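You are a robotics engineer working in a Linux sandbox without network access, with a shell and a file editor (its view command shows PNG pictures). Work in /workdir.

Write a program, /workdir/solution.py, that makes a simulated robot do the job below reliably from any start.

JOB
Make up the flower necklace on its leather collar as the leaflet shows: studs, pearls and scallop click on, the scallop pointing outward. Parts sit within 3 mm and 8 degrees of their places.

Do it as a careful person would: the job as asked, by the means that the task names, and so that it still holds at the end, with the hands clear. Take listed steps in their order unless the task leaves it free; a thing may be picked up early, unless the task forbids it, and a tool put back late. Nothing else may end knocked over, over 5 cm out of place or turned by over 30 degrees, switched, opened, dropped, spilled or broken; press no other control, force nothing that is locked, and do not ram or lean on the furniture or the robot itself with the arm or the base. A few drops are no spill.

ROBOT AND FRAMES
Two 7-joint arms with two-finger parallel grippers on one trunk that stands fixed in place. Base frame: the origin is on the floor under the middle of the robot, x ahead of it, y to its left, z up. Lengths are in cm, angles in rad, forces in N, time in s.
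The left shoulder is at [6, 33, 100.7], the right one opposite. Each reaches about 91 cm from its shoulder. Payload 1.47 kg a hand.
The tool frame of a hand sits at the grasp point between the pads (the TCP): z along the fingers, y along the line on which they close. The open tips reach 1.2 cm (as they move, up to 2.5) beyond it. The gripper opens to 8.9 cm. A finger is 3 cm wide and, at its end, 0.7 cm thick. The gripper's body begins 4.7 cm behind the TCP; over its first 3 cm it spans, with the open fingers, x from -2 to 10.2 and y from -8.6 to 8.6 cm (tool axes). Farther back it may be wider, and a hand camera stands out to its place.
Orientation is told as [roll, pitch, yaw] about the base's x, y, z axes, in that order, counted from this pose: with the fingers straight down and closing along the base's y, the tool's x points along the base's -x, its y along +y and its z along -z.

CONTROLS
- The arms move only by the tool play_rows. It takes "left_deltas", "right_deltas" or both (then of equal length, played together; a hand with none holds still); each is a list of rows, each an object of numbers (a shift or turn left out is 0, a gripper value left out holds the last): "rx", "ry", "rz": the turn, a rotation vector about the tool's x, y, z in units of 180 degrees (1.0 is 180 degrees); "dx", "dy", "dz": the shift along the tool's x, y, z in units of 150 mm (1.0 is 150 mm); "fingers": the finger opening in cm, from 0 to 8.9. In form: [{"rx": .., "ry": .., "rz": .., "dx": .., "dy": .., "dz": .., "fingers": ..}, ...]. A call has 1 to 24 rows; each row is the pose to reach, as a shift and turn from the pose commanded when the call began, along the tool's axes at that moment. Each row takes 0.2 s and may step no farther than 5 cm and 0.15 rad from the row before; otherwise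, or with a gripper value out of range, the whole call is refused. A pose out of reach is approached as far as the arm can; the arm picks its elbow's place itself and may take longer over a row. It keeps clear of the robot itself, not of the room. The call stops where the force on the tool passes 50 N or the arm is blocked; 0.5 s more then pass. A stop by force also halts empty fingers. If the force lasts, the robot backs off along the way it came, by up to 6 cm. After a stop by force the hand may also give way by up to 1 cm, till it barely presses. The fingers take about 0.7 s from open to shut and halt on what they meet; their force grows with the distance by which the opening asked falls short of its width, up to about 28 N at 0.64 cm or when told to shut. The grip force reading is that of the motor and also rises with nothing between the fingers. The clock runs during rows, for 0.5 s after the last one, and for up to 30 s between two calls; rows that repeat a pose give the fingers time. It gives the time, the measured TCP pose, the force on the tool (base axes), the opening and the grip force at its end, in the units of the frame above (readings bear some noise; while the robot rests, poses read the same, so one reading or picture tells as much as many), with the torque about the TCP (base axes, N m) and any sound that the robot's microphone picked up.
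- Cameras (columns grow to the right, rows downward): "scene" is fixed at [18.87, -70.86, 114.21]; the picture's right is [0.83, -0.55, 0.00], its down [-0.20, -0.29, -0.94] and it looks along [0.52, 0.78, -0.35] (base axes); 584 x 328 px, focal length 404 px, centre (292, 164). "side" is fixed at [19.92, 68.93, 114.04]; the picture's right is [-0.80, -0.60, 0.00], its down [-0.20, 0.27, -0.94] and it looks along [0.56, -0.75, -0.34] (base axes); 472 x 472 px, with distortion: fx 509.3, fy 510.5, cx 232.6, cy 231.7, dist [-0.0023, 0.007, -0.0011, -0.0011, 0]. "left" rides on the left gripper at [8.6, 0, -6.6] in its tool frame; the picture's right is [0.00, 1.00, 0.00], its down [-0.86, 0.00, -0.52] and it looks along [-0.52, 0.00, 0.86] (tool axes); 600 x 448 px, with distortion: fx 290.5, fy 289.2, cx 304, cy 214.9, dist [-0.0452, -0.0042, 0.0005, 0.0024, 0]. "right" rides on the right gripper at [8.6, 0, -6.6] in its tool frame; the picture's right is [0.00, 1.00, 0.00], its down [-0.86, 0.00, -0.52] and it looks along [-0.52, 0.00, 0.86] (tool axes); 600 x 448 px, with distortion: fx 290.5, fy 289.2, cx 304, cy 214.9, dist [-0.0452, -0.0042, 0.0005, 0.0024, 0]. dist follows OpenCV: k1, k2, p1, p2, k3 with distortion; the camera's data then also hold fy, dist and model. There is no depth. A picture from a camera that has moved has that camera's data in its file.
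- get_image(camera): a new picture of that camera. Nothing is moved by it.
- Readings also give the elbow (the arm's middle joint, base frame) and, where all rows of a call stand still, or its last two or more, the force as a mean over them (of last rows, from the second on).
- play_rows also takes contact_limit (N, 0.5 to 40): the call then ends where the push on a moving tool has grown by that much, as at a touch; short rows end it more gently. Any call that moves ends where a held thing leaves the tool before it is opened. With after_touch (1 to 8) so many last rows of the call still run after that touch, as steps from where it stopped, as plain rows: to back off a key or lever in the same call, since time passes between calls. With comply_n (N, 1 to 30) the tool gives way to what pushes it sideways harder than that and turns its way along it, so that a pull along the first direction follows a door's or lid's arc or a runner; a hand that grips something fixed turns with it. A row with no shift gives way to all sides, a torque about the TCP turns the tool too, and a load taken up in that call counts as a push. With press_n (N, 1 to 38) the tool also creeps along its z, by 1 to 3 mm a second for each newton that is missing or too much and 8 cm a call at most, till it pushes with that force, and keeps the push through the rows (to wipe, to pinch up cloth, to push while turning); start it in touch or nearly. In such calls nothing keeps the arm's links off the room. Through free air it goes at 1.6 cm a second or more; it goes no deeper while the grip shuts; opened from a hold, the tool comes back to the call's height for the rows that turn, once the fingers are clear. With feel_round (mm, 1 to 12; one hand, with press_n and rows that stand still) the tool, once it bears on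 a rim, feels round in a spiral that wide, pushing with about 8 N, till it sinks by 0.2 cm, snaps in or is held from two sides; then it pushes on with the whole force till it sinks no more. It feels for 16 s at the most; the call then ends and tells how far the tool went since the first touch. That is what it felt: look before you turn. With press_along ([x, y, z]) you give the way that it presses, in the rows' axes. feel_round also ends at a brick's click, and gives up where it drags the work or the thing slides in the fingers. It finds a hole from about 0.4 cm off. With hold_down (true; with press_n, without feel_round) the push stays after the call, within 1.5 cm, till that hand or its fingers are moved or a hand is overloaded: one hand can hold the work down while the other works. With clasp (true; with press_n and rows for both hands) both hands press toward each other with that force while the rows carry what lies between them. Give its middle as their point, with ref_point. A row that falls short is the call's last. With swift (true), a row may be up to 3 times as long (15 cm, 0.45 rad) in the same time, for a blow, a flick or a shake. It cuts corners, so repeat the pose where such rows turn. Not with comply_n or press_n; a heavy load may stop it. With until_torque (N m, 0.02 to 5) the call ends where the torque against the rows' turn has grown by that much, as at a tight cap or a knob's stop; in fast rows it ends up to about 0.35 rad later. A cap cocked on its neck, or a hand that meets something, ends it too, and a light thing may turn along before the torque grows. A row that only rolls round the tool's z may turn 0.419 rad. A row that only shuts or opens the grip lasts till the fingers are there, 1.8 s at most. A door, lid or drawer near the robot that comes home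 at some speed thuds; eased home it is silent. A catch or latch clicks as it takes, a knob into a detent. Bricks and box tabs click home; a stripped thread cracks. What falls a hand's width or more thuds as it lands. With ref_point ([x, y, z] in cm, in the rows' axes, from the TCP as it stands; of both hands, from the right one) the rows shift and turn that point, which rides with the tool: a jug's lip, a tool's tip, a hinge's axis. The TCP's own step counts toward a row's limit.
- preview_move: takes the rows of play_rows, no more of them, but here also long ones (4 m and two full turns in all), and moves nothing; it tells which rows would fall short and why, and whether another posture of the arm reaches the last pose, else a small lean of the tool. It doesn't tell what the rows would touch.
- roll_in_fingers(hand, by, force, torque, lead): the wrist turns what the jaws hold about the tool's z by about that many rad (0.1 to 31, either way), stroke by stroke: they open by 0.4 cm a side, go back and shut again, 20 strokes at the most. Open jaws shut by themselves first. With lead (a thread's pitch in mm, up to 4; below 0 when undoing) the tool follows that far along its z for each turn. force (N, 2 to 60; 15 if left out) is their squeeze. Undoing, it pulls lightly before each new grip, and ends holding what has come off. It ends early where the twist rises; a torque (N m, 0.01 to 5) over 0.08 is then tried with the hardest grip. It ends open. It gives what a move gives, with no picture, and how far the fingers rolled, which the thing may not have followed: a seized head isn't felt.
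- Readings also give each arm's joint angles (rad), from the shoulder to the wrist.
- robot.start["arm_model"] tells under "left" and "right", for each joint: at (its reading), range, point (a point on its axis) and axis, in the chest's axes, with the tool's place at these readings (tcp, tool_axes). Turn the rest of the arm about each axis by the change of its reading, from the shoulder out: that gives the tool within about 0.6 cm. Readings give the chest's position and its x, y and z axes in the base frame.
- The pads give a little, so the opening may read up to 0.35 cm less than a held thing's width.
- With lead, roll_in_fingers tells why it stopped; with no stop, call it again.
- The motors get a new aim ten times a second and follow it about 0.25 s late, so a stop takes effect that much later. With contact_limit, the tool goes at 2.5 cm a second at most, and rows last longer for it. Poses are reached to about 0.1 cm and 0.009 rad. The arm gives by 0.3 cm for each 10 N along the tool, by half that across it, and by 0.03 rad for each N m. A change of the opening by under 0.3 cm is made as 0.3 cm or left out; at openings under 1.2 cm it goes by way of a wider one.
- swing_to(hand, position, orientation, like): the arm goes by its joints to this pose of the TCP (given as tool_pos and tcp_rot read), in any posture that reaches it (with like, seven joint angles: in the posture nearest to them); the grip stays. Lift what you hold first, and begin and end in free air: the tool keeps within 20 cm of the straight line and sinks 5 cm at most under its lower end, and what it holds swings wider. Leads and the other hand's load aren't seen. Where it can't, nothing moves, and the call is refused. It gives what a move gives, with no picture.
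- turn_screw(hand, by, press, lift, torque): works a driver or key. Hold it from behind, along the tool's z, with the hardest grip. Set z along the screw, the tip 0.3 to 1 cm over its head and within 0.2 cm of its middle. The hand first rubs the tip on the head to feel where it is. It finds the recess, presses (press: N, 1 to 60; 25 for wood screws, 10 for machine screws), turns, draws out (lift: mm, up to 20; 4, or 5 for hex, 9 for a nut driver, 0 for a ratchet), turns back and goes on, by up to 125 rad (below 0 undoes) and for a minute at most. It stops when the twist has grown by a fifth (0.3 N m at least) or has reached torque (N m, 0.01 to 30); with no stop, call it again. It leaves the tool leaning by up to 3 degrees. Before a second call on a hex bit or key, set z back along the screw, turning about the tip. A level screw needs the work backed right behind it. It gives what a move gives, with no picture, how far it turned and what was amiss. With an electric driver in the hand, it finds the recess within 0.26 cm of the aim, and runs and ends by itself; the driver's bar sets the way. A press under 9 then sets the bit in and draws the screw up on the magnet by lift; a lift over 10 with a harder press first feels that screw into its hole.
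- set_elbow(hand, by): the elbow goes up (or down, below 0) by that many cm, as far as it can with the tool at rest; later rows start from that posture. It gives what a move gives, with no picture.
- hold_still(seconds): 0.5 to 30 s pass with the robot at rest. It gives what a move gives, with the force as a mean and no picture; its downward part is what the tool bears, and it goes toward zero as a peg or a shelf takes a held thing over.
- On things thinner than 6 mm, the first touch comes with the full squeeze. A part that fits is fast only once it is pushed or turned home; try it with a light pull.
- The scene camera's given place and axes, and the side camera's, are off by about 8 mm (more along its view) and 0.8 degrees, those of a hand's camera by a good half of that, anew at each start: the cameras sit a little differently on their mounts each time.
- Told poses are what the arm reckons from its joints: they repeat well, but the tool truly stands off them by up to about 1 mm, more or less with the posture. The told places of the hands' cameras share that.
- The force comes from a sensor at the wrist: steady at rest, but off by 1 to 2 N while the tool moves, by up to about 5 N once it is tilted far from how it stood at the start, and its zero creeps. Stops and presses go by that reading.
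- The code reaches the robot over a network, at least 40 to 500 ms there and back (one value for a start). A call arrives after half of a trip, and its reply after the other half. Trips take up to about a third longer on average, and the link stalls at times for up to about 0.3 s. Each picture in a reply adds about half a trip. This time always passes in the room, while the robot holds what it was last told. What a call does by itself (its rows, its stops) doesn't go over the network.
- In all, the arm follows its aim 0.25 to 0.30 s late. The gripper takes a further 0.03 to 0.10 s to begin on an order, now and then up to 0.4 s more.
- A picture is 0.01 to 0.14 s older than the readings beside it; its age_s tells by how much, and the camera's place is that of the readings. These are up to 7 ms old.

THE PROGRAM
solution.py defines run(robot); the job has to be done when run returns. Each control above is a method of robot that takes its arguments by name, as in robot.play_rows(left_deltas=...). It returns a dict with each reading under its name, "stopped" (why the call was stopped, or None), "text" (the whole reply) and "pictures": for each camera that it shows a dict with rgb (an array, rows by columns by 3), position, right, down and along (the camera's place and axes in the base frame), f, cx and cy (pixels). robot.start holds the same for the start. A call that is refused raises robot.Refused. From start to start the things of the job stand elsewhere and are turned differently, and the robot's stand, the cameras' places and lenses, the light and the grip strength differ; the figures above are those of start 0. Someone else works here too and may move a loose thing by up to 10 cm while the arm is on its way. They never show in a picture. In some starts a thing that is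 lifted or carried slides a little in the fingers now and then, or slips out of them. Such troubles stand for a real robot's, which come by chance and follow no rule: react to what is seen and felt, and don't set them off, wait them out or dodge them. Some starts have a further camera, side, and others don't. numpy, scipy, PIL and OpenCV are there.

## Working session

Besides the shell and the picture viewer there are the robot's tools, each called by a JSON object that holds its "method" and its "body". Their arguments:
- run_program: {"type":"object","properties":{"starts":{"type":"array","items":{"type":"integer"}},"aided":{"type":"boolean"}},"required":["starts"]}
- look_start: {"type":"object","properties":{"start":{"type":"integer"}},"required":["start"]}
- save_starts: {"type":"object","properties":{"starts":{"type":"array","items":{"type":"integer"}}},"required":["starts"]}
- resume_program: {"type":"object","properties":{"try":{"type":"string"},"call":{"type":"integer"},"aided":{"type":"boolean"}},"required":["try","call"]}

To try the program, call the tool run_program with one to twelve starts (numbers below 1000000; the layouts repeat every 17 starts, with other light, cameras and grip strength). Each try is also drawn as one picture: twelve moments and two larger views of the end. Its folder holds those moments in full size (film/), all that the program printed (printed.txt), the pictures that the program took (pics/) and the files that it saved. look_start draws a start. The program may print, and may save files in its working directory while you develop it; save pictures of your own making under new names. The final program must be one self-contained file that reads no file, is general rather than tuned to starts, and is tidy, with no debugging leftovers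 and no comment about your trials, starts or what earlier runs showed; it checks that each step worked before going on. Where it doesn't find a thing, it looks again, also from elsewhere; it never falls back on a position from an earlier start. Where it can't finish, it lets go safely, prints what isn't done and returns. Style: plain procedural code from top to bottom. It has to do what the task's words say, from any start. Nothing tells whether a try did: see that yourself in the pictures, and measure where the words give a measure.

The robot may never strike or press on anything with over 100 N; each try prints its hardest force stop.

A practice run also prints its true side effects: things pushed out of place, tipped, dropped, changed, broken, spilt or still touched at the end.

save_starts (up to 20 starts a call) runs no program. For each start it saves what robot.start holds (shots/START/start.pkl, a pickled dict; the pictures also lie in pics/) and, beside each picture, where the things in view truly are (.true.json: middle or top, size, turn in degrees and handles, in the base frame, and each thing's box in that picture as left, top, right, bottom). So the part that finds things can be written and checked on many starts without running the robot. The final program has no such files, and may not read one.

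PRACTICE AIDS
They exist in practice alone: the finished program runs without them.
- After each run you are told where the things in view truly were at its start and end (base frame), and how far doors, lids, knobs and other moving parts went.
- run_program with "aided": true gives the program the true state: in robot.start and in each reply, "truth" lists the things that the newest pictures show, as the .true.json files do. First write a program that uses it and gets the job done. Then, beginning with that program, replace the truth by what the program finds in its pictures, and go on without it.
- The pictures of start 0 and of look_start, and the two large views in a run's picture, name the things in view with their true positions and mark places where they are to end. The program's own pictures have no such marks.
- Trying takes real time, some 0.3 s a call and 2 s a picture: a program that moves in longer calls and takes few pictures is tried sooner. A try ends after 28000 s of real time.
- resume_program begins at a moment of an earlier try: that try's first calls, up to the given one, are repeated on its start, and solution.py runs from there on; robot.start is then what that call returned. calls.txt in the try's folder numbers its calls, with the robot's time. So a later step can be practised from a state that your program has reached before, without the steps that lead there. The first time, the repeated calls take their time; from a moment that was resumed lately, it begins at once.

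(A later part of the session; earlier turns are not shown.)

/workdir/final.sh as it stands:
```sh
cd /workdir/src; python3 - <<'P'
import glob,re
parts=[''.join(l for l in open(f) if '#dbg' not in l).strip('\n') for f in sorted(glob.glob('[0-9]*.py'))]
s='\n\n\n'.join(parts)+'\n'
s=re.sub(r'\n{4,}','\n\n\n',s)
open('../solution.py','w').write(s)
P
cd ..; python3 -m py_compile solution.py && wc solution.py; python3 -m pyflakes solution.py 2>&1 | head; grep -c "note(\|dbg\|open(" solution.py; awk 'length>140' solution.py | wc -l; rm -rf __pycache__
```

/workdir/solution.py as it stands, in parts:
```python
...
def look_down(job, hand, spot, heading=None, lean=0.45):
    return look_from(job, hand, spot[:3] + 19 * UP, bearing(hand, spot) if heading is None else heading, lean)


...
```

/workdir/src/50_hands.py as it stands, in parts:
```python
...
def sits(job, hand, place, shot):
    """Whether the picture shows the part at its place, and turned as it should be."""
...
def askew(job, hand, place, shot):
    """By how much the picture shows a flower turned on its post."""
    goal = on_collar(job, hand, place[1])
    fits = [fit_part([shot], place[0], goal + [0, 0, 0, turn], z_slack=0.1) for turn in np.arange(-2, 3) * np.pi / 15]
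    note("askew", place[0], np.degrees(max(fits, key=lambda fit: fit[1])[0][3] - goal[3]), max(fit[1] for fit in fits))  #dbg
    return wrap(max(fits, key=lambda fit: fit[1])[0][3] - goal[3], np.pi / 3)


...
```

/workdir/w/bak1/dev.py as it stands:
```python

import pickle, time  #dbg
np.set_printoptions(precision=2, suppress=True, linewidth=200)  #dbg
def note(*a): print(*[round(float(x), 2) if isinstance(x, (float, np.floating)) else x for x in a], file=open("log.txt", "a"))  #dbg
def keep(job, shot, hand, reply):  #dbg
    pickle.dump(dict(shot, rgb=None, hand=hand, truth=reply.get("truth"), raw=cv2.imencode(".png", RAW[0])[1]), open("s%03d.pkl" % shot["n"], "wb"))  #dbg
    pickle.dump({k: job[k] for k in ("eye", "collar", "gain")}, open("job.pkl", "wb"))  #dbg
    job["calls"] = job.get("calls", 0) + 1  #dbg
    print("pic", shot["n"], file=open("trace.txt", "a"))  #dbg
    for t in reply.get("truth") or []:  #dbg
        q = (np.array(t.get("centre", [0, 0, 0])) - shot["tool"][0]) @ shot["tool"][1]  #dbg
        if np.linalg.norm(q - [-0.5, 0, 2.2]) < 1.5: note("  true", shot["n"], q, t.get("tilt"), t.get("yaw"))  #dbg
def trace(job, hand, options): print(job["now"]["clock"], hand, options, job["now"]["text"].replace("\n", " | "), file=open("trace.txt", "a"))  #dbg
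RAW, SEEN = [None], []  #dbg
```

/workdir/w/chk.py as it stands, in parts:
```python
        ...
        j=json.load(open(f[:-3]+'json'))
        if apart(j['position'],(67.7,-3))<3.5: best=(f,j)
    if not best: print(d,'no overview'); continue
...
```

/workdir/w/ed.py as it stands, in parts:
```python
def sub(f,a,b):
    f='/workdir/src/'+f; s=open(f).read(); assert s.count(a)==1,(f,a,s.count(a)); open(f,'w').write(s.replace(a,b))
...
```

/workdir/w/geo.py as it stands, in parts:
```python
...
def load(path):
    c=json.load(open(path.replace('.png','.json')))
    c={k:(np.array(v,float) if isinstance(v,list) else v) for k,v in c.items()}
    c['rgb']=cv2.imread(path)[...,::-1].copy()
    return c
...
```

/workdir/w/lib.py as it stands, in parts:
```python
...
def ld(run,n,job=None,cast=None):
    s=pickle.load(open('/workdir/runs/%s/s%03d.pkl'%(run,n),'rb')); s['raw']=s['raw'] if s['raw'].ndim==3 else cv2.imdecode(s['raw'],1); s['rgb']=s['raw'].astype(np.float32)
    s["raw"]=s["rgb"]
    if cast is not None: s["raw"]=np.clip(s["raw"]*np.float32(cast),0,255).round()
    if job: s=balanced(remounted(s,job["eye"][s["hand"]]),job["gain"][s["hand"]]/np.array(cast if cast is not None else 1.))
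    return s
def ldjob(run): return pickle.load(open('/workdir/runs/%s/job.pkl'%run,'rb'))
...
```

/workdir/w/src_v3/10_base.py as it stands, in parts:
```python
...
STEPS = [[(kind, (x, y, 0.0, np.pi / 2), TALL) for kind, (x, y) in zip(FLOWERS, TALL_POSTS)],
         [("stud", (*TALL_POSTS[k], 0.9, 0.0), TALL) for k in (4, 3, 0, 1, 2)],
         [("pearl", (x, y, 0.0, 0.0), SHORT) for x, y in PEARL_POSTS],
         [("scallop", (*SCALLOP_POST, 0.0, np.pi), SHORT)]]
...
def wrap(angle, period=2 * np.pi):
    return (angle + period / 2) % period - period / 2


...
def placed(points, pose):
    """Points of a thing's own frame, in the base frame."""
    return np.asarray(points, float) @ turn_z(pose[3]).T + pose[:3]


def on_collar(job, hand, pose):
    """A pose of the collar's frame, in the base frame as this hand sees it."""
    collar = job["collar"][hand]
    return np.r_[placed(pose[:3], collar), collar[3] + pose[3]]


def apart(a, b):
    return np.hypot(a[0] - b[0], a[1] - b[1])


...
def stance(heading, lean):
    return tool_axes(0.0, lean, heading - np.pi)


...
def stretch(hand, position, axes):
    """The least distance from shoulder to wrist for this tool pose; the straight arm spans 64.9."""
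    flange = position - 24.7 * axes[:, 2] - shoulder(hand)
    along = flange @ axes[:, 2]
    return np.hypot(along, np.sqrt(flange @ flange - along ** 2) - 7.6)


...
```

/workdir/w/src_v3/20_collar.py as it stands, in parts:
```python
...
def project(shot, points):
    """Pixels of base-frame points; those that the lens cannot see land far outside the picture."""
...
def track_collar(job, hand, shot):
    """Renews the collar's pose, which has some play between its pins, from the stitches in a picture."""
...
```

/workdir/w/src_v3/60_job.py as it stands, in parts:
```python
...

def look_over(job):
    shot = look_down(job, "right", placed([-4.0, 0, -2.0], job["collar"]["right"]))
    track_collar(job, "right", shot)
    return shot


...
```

View /workdir/w/a.png

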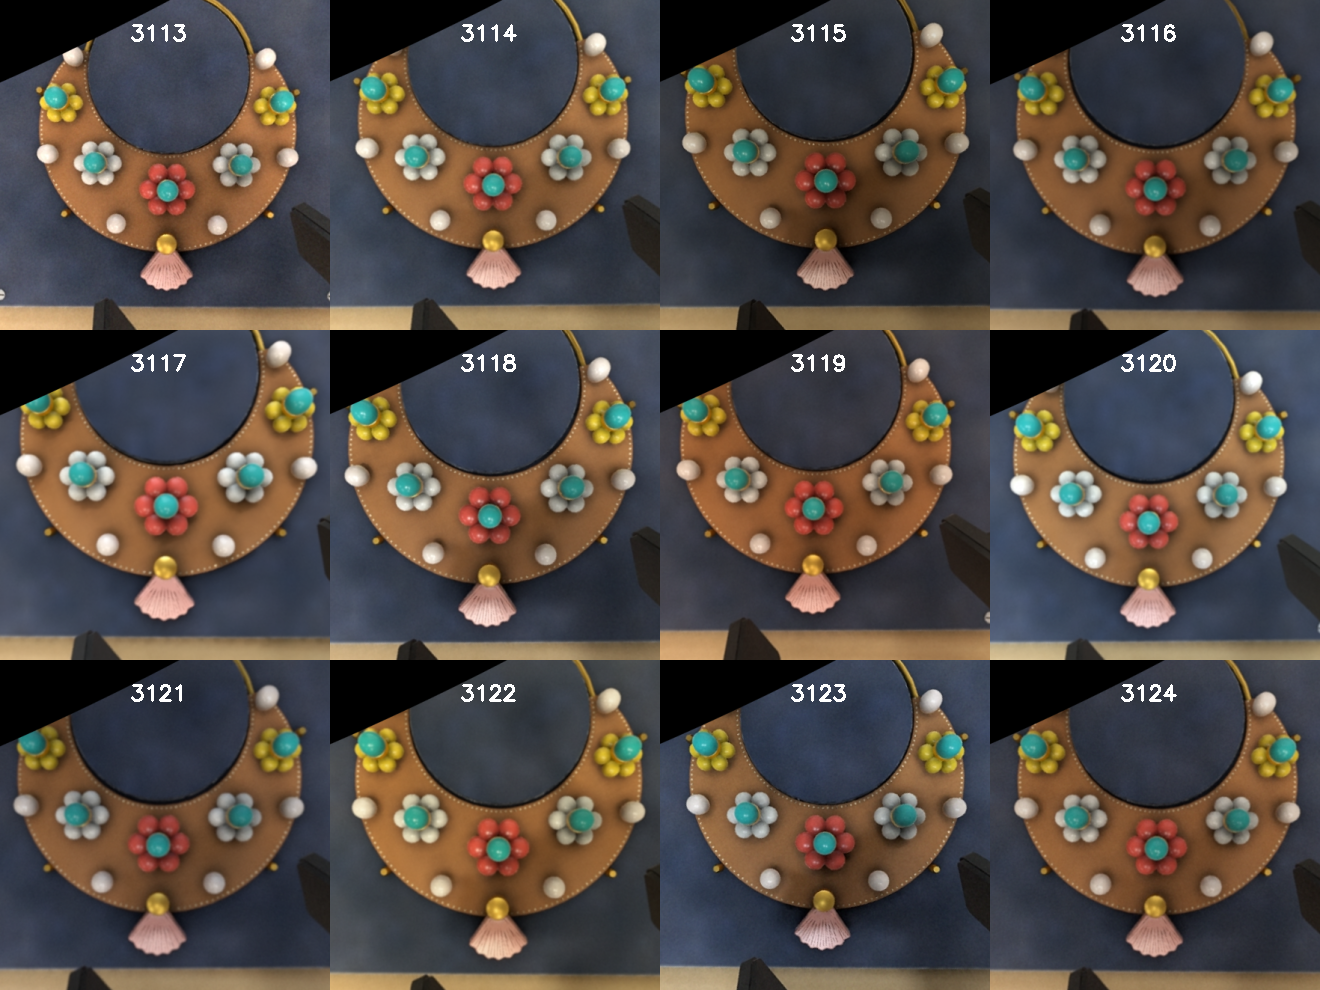

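```bash
cd /workdir/w; cat > seq.py <<'P'
import sys,glob,json,re,numpy as np
for d in sorted(glob.glob('/workdir/runs/%s*'%sys.argv[1])):
    fs=sorted(glob.glob(d+'/pics/*.json')); calls=open(d+'/calls.txt').read().split('\n')
    print(d[-4:],len(fs),sum('get_image' in c for c in calls),sum('swing' in c for c in calls),end=' | ')
print()
P
python3 seq.py 028; ls ../runs/028_start3122/pics | head -30 | tr '\n' ' '; cat ../runs/028_start3122/pics/584_right.json | head -c 600
```

```text
3113 118 114 1 | 3114 113 109 1 | 3115 129 125 1 | 3116 113 109 0 | 3117 116 112 0 | 3118 122 118 0 | 3119 120 116 0 | 3120 115 111 1 | 3121 119 115 1 | 3122 143 139 0 | 3123 114 110 1 | 3124 116 112 1 | 
000_left.json 000_left.png 000_right.json 000_right.png 000_scene.json 000_scene.png 000_side.json 000_side.png 009_side.json 009_side.png 012_right.json 012_right.png 015_right.json 015_right.png 017_right.json 017_right.png 020_right.json 020_right.png 022_right.json 022_right.png 025_right.json 025_right.png 027_right.json 027_right.png 030_right.json 030_right.png 032_right.json 032_right.png 038_left.json 038_left.png {"position": [76.85, 3.64, 94.51], "right": [0.4584, -0.8887, -0.0028], "down": [-0.8847, -0.4568, 0.0929], "along": [-0.0839, -0.0401, -0.9957], "f": 290.5, "cx": 304.0, "cy": 214.9, "fy": 289.2, "dist": [-0.0452, -0.0042, 0.0005, 0.0024, 0], "model": "radial", "age_s": 0.048}
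```

```bash
cd /workdir/w; cat > seq2.py <<'P'
import sys,glob,json,re,numpy as np
for d in sys.argv[1:]:
    out=[]
    for f in sorted(glob.glob('/workdir/runs/%s/pics/*t.json'%d))[20:]:
        j=json.load(open(f)); p=j['position']; n=f.split('/')[-1]
        out.append('%s%s(%d,%d%s)'%(n[:3],n[4].upper(),round(p[0]),round(p[1]),'^' if p[2]>93 else ''))
    print(d,' '.join(out)); print()
P
python3 seq2.py 028_start3122 028_start3115 028_start3118
```

```text
028_start3122 060L(75,34^) 063L(81,34) 070L(82,34) 075L(77,-1) 080L(76,-1) 083L(64,19^) 085L(71,17) 092L(71,17) 097L(72,-4) 102L(72,-4) 104L(70,26^) 107L(76,27) 114L(77,27) 118L(74,-4) 123L(74,-4) 125L(67,-3^) 130R(67,-3^) 132R(69,-2) 139R(69,-3) 143R(69,-3) 148R(69,-3) 150R(79,-29^) 152R(84,-28) 159R(84,-28) 164R(74,-8) 168R(74,-8) 171R(63,-39^) 173R(69,-39) 179R(70,-40) 184R(77,-6) 188R(77,-6) 191R(68,-3) 193R(71,-34^) 195R(78,-34) 202R(78,-34) 206R(80,-9) 210R(79,-9) 217R(65,-27^) 219R(71,-26) 226R(71,-26) 230R(75,-6) 235R(75,-6) 244L(71,20^) 246L(77,18) 252L(77,18) 256L(79,2) 261L(79,2) 267L(62,31^) 269L(68,31) 276L(68,31) 280L(75,0) 285L(75,0) 293R(78,-35^) 295R(85,-35) 302R(84,-35) 306R(73,0) 310R(73,0) 319L(78,21^) 321L(81,21) 328L(81,21) 332L(78,1) 336L(78,1) 343L(69,33^) 345L(75,33) 351L(75,33) 355L(73,11) 357L(73,11) 361L(73,11) 368L(63,25^) 370L(69,24) 376L(69,24) 381L(69,-4) 385L(69,-4) 393R(64,-33^) 395R(71,-33) 398R(64,-33^) 400R(71,-36^) 402R(73,-43) 404R(73,-29) 406R(77,-36) 412R(78,-37) 417R(70,-2) 419R(70,-2) 423R(70,-2) 429R(72,-28^) 431R(78,-27) 438R(78,-27) 442R(73,-17) 446R(73,-17) 452R(78,-41^) 454R(84,-42) 461R(84,-42) 466R(77,-10^) 468R(82,-9^) 470R(78,-18) 472R(74,-4) 486R(61,-13^) 488R(62,-13^) 490R(66,-19) 492R(61,-6) 506R(63,-12^) 508R(61,-13^) 510R(66,-19) 512R(61,-6) 526R(63,-12^)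 528R(62,-13^) 530R(66,-19) 533R(62,-6) 535R(67,-9) 542R(68,-14) 546R(80,-5) 550R(80,-5) 556R(72,-41^) 558R(76,-41) 564R(76,-41) 569R(68,-3) 573R(68,-3) 580R(68,-3) 582R(68,-3) 584R(77,4^)

028_start3115 058L(75,32^) 061L(81,31) 068L(81,31) 073L(77,-1) 076L(77,-1) 081L(77,-1) 083L(61,20^) 086L(67,16) 088L(61,20^) 090L(64,19^) 093L(69,23) 100L(70,17) 105L(73,-4) 110L(73,-4) 112L(68,26^) 115L(75,25) 122L(75,25) 126L(74,-4) 131L(74,-4) 136R(74,-25^) 138R(79,-24) 145R(79,-24) 149R(74,-8) 154R(74,-8) 156R(58,-36^) 158R(64,-36) 165R(64,-36) 169R(77,-5) 174R(77,-5) 176R(68,-3) 178R(73,-32^) 181R(79,-32) 187R(79,-32) 192R(80,-9) 194R(79,-9) 198R(79,-9) 205R(66,-31^) 207R(72,-31) 214R(72,-31) 218R(75,-6) 223R(75,-6) 232L(68,19^) 234L(74,18) 240L(74,18) 245L(79,2) 249L(79,2) 256L(61,32^) 258L(67,32) 264L(67,32) 268L(75,0) 277L(62,7^) 279L(62,7^) 281L(61,0) 285L(67,13) 287L(67,4) 293L(68,5) 297L(75,-1) 302L(75,-1) 311R(60,-24^) 313R(66,-23) 319R(66,-23) 323R(73,0) 328R(73,0) 336L(68,32^) 338L(71,32) 345L(71,32) 349L(79,1) 351L(78,1) 355L(78,1) 362L(61,26^) 364L(67,25) 370L(67,25) 374L(73,11) 376L(73,11) 381L(73,11) 387L(75,19^) 389L(81,17) 395L(81,17) 400L(69,-4) 404L(69,-4) 412R(59,-30^) 415R(65,-30) 421R(65,-30) 425R(69,-2) 429R(69,-2) 436R(72,-38^) 438R(78,-39) 444R(78,-39) 448R(73,-17) 450R(73,-17) 454R(73,-17) 461R(67,-24^) 463R(73,-24) 469R(73,-24) 473R(80,-4) 477R(80,-5) 484R(66,-37^) 486R(70,-38) 492R(70,-38) 496R(68,-3) 500R(68,-3) 507R(68,-3) 509R(74,-11^) 519R(68,-3) 521R(68,-3) 523R(77,4^)

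028_start3118 059L(78,30^) 062L(83,28) 069L(83,28) 074L(76,0) 079L(76,0) 082L(62,19^) 084L(68,16) 091L(68,15) 096L(72,-4) 101L(72,-4) 103L(70,25^) 106L(76,23) 113L(76,23) 117L(74,-4) 122L(74,-4) 127R(77,-27^) 129R(83,-30) 132R(77,-27^) 134R(74,-31^) 136R(80,-28) 143R(79,-29) 147R(74,-8) 152R(74,-8) 154R(66,-43^) 156R(71,-47) 163R(71,-47) 168R(76,-5) 172R(76,-5) 174R(68,-3) 177R(72,-35^) 179R(78,-35) 185R(78,-35) 190R(79,-9) 194R(79,-9) 201R(63,-31^) 203R(70,-31) 210R(70,-31) 214R(75,-6) 218R(75,-6) 227L(64,32^) 229L(70,32) 236L(70,32) 240L(79,2) 245L(79,2) 251L(69,18^) 253L(75,17) 260L(75,17) 264L(75,0) 268L(75,0) 277R(79,-34^) 279R(85,-34) 286R(85,-34) 290R(73,0) 294R(73,0) 303L(71,31^) 305L(74,31) 311L(74,31) 316L(78,1) 320L(78,1) 327L(63,26^) 329L(69,25) 335L(69,25) 339L(73,11) 341L(73,11) 345L(73,11) 352L(76,17^) 354L(82,16) 360L(82,16) 365L(68,-4) 369L(69,-4) 377R(65,-37^) 379R(71,-38) 386R(71,-38) 390R(69,-2) 394R(69,-2) 401R(70,-29^) 403R(76,-29) 409R(76,-29) 413R(73,-17) 417R(73,-17) 424R(80,-40^) 426R(86,-41) 432R(86,-41) 436R(80,-5) 438R(80,-5) 443R(80,-5) 449R(75,-41^) 451R(79,-40) 457R(78,-40) 461R(68,-3) 470R(62,-13^) 472R(62,-13^) 474R(66,-13) 480R(66,-13) 484R(68,-3) 488R(68,-3) 495R(68,-3) 497R(68,-3) 499R(77,4^)
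```

```bash
cd /workdir/w; cat > show.py <<'P'
import sys,glob,cv2,numpy as np
rows=[]
for a in sys.argv[1:]:
    d,ns=a.split(':'); row=[]
    for n in ns.split(','):
        f=glob.glob('/workdir/runs/%s/pics/%03d_*.png'%(d,int(n)))[0]; im=cv2.imread(f)[130:370,184:424].copy()
        cv2.putText(im,d[-4:]+' '+n,(4,16),0,.5,(255,255,255)); row.append(im)
    rows.append(np.hstack(row+[row[0]*0]*(6-len(row))))
cv2.imwrite('a.png',np.vstack(rows))
P
python3 show.py 028_start3122:461,466,468,488,508,528 028_start3115:264,268,277,293,297,302 028_start3118:457,461,470,480,484,488 028_start3122:393,395,398,400,412,417
```

```text
(no output)
```

View /workdir/w/a.png

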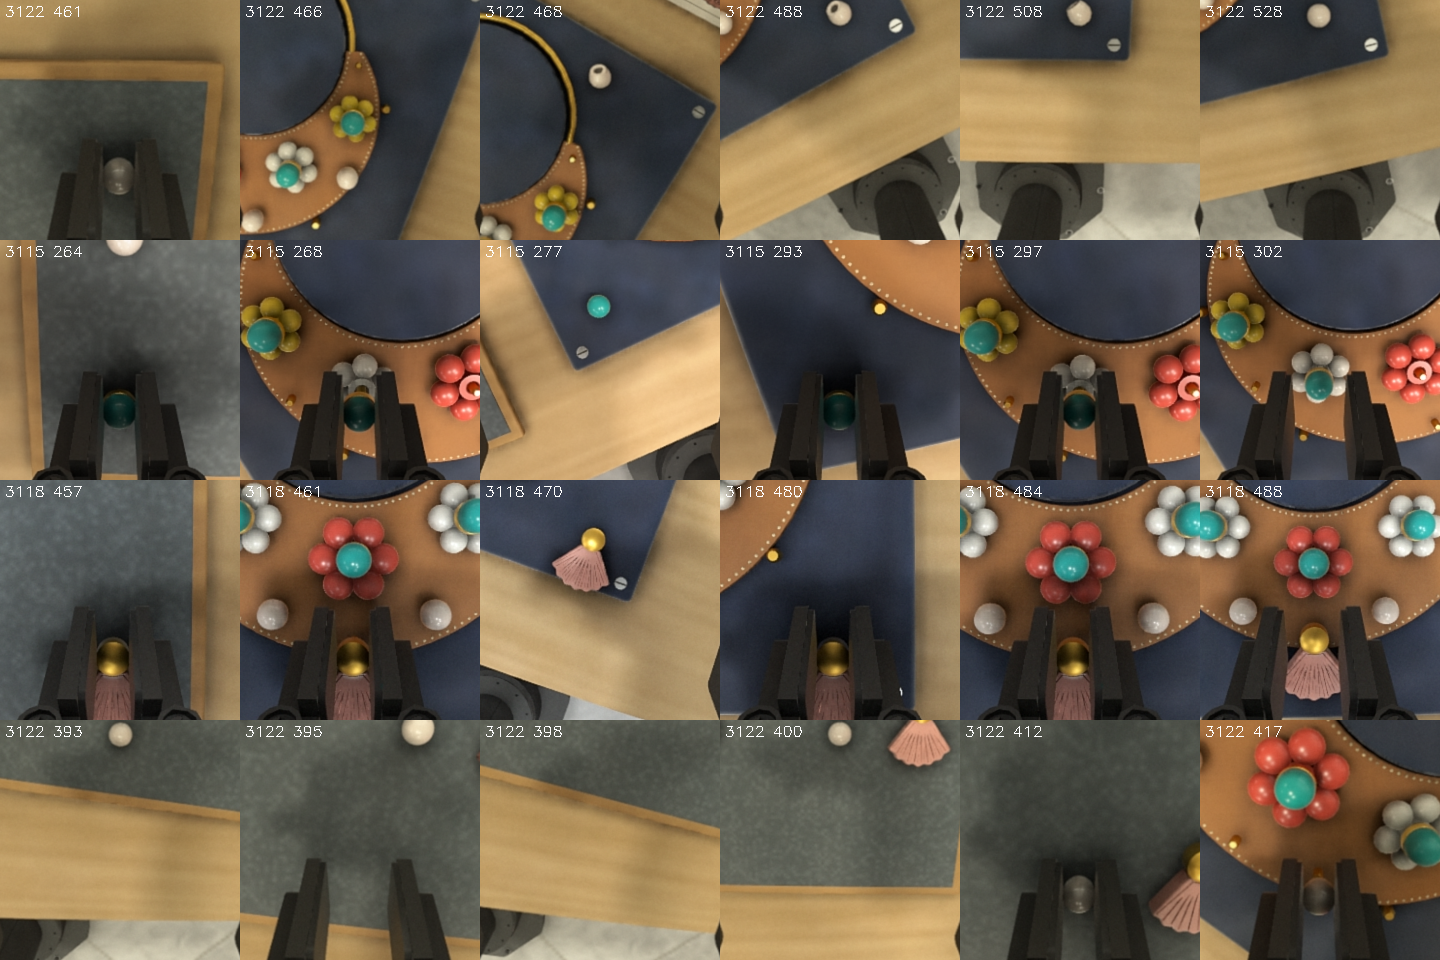

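```bash
cd /workdir/w; cat > t_ask.py <<'P'
from lib import *
errs=[]
for f in sorted(glob.glob('/workdir/runs/%s*/job.pkl'%sys.argv[1])):
    run=f.split('/')[-2]; job=ldjob(run); N=len(glob.glob('/workdir/runs/%s/s*.pkl'%run))
    for n in range(N,N-5,-1):
        s=ld(run,n,job)
        if s['hand']=='right' and apart(s['place'],(68,-3))<2.5 and s['opening']>8:
            track_collar(job,'right',s); row=[]
            for place in STEPS[0]:
                g=on_collar(job,'right',place[1]); t=[t for t in s['truth'] if t['name']=='resin flower' and apart(t['centre'],g)<.7]
                row.append(np.degrees(wrap(askew(job,'right',place,s)+g[3]-np.radians(t[0]['yaw']),np.pi/3)) if t else np.nan)
            errs.append(row); print(run[-4:],n,np.round(row,1),[int(sits(job,'right',p,s)) for p in sum(STEPS[1:],[])]); break
print(np.nanstd(errs,0),np.nanmax(np.abs(errs),0))
P
python3 t_ask.py 027; python3 - <<'P'
from lib import *
job=ldjob('027_start2050'); s=ld('027_start2050',30,job); c=np.array([71.7,-3,75.65,0])
pts=placed(np.array([(5.9,6.9,1.2),(5.9,-6.9,1.2),(-1.9,9.3,1),(-1.9,-9.3,1),(1.87,9.2,1),(1.87,-9.2,1),(-11.4,0,.7),(-10.3,1.9,.7),(-10.3,-1.9,.7),(-6.7,4.3,.7),(-6.7,-4.3,.7)]),c)
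for dx,h,head,lean in ((-4,17,.45,.45),(-3,18,0,.45),(-3,18,0,.5),(-2.5,18,0,.55),(-3,18,.1,.5),(-3.5,18,0,.55)):
    ax=stance(head,lean); cam=placed([dx,0,h],c); pos=cam-ax@[8.6,0,-6.6]
    sh=dict(s,place=cam,axes=np.array([[0,1,0],[-.855,0,-.52],[-.52,0,.855]])@ax.T)
    print(dx,h,head,lean,'stretch %.1f'%stretch('right',pos,ax),'tcp z %.1f'%pos[2],project(sh,pts).round().astype(int).tolist())
P
```

```text
2044 136 [-0.3  0.1  0.2  0.2  0.2] [1, 1, 1, 1, 1, 0, 1, 1, 1, 1, 1, 1]
2045 205 [ 0.3  0.2 -0.3 -0.1 -0.2] [1, 1, 1, 1, 1, 0, 1, 1, 1, 1, 1, 1]
2046 201 [-0.4  0.5 -0.4 -0.2  0.5] [1, 1, 1, 1, 1, 0, 1, 1, 1, 1, 1, 1]
2047 158 [-0.1  0.5  0.5  0.2 -0.2] [1, 1, 1, 1, 1, 0, 1, 1, 1, 1, 1, 1]
2049 138 [-0.1 -0.4 -0.2 -0.2  0.1] [1, 1, 1, 1, 1, 0, 1, 1, 1, 1, 1, 1]
2050 157 [-0.1  0.2  0.1  0.4 -0.1] [1, 1, 1, 1, 1, 1, 1, 1, 1, 1, 1, 1]
2051 160 [ 0.3  0.1 -0.2 -0.2 -0.1] [1, 1, 1, 1, 1, 0, 1, 1, 1, 1, 1, 1]
[0.25 0.27 0.3  0.23 0.25] [0.44 0.49 0.46 0.43 0.49]
-4 17 0.45 0.45 stretch 46.2 tcp z 83.0 [[268, -39], [500, 78], [167, 78], [469, 226], [198, 15], [499, 164], [249, 301], [227, 271], [286, 299], [215, 197], [351, 262]]
-3 18 0 0.45 stretch 48.8 tcp z 84.0 [[182, 30], [427, 29], [147, 169], [463, 169], [146, 104], [463, 103], [304, 322], [273, 305], [335, 305], [233, 248], [375, 248]]
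-3 18 0 0.5 stretch 48.4 tcp z 83.7 [[185, 49], [424, 48], [148, 183], [462, 183], [148, 120], [461, 119], [304, 338], [273, 321], [335, 321], [233, 263], [375, 263]]
-2.5 18 0 0.55 stretch 48.4 tcp z 83.5 [[188, 75], [421, 74], [148, 206], [461, 206], [150, 143], [459, 143], [304, 363], [273, 345], [336, 345], [232, 286], [376, 286]]
-3 18 0.1 0.5 stretch 47.7 tcp z 83.7 [[201, 37], [438, 61], [150, 168], [462, 199], [157, 104], [468, 135], [290, 337], [261, 317], [323, 323], [227, 255], [369, 269]]
-3.5 18 0 0.55 stretch 47.6 tcp z 83.5 [[188, 59], [421, 58], [148, 189], [461, 189], [151, 127], [459, 126], [304, 347], [272, 329], [336, 329], [232, 269], [376, 269]]
```

```bash
cd /workdir/w; python3 - <<'P'
from ed import *
sub('60_job.py','''def look_over(job):
    shot = look_down(job, "right", placed([-4.0, 0, -2.0], job["collar"]["right"]))
''','''def look_over(job):
    """A picture of the whole necklace."""
    shot = look_down(job, "right", placed([-3.0, 0, -1.0], job["collar"]["right"]), heading=0.0)
''')
P
cd ..; sh final.sh 2>&1 | grep -v pyflakes; diff solution.py w/final_v3.py; cp solution.py w/final_v4.py; md5sum solution.py; sed -i 's/(67.7,-3))<3.5/(68.3,-3))<2.5/' w/chk.py
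```

```text
 1265  8469 63513 solution.py
0
0
1181,1182c1181
<     """A picture of the whole necklace."""
<     shot = look_down(job, "right", placed([-3.0, 0, -1.0], job["collar"]["right"]), heading=0.0)
---
>     shot = look_down(job, "right", placed([-4.0, 0, -2.0], job["collar"]["right"]))
5f9490fc86168bc4e46b882a2c023c8c  solution.py
```

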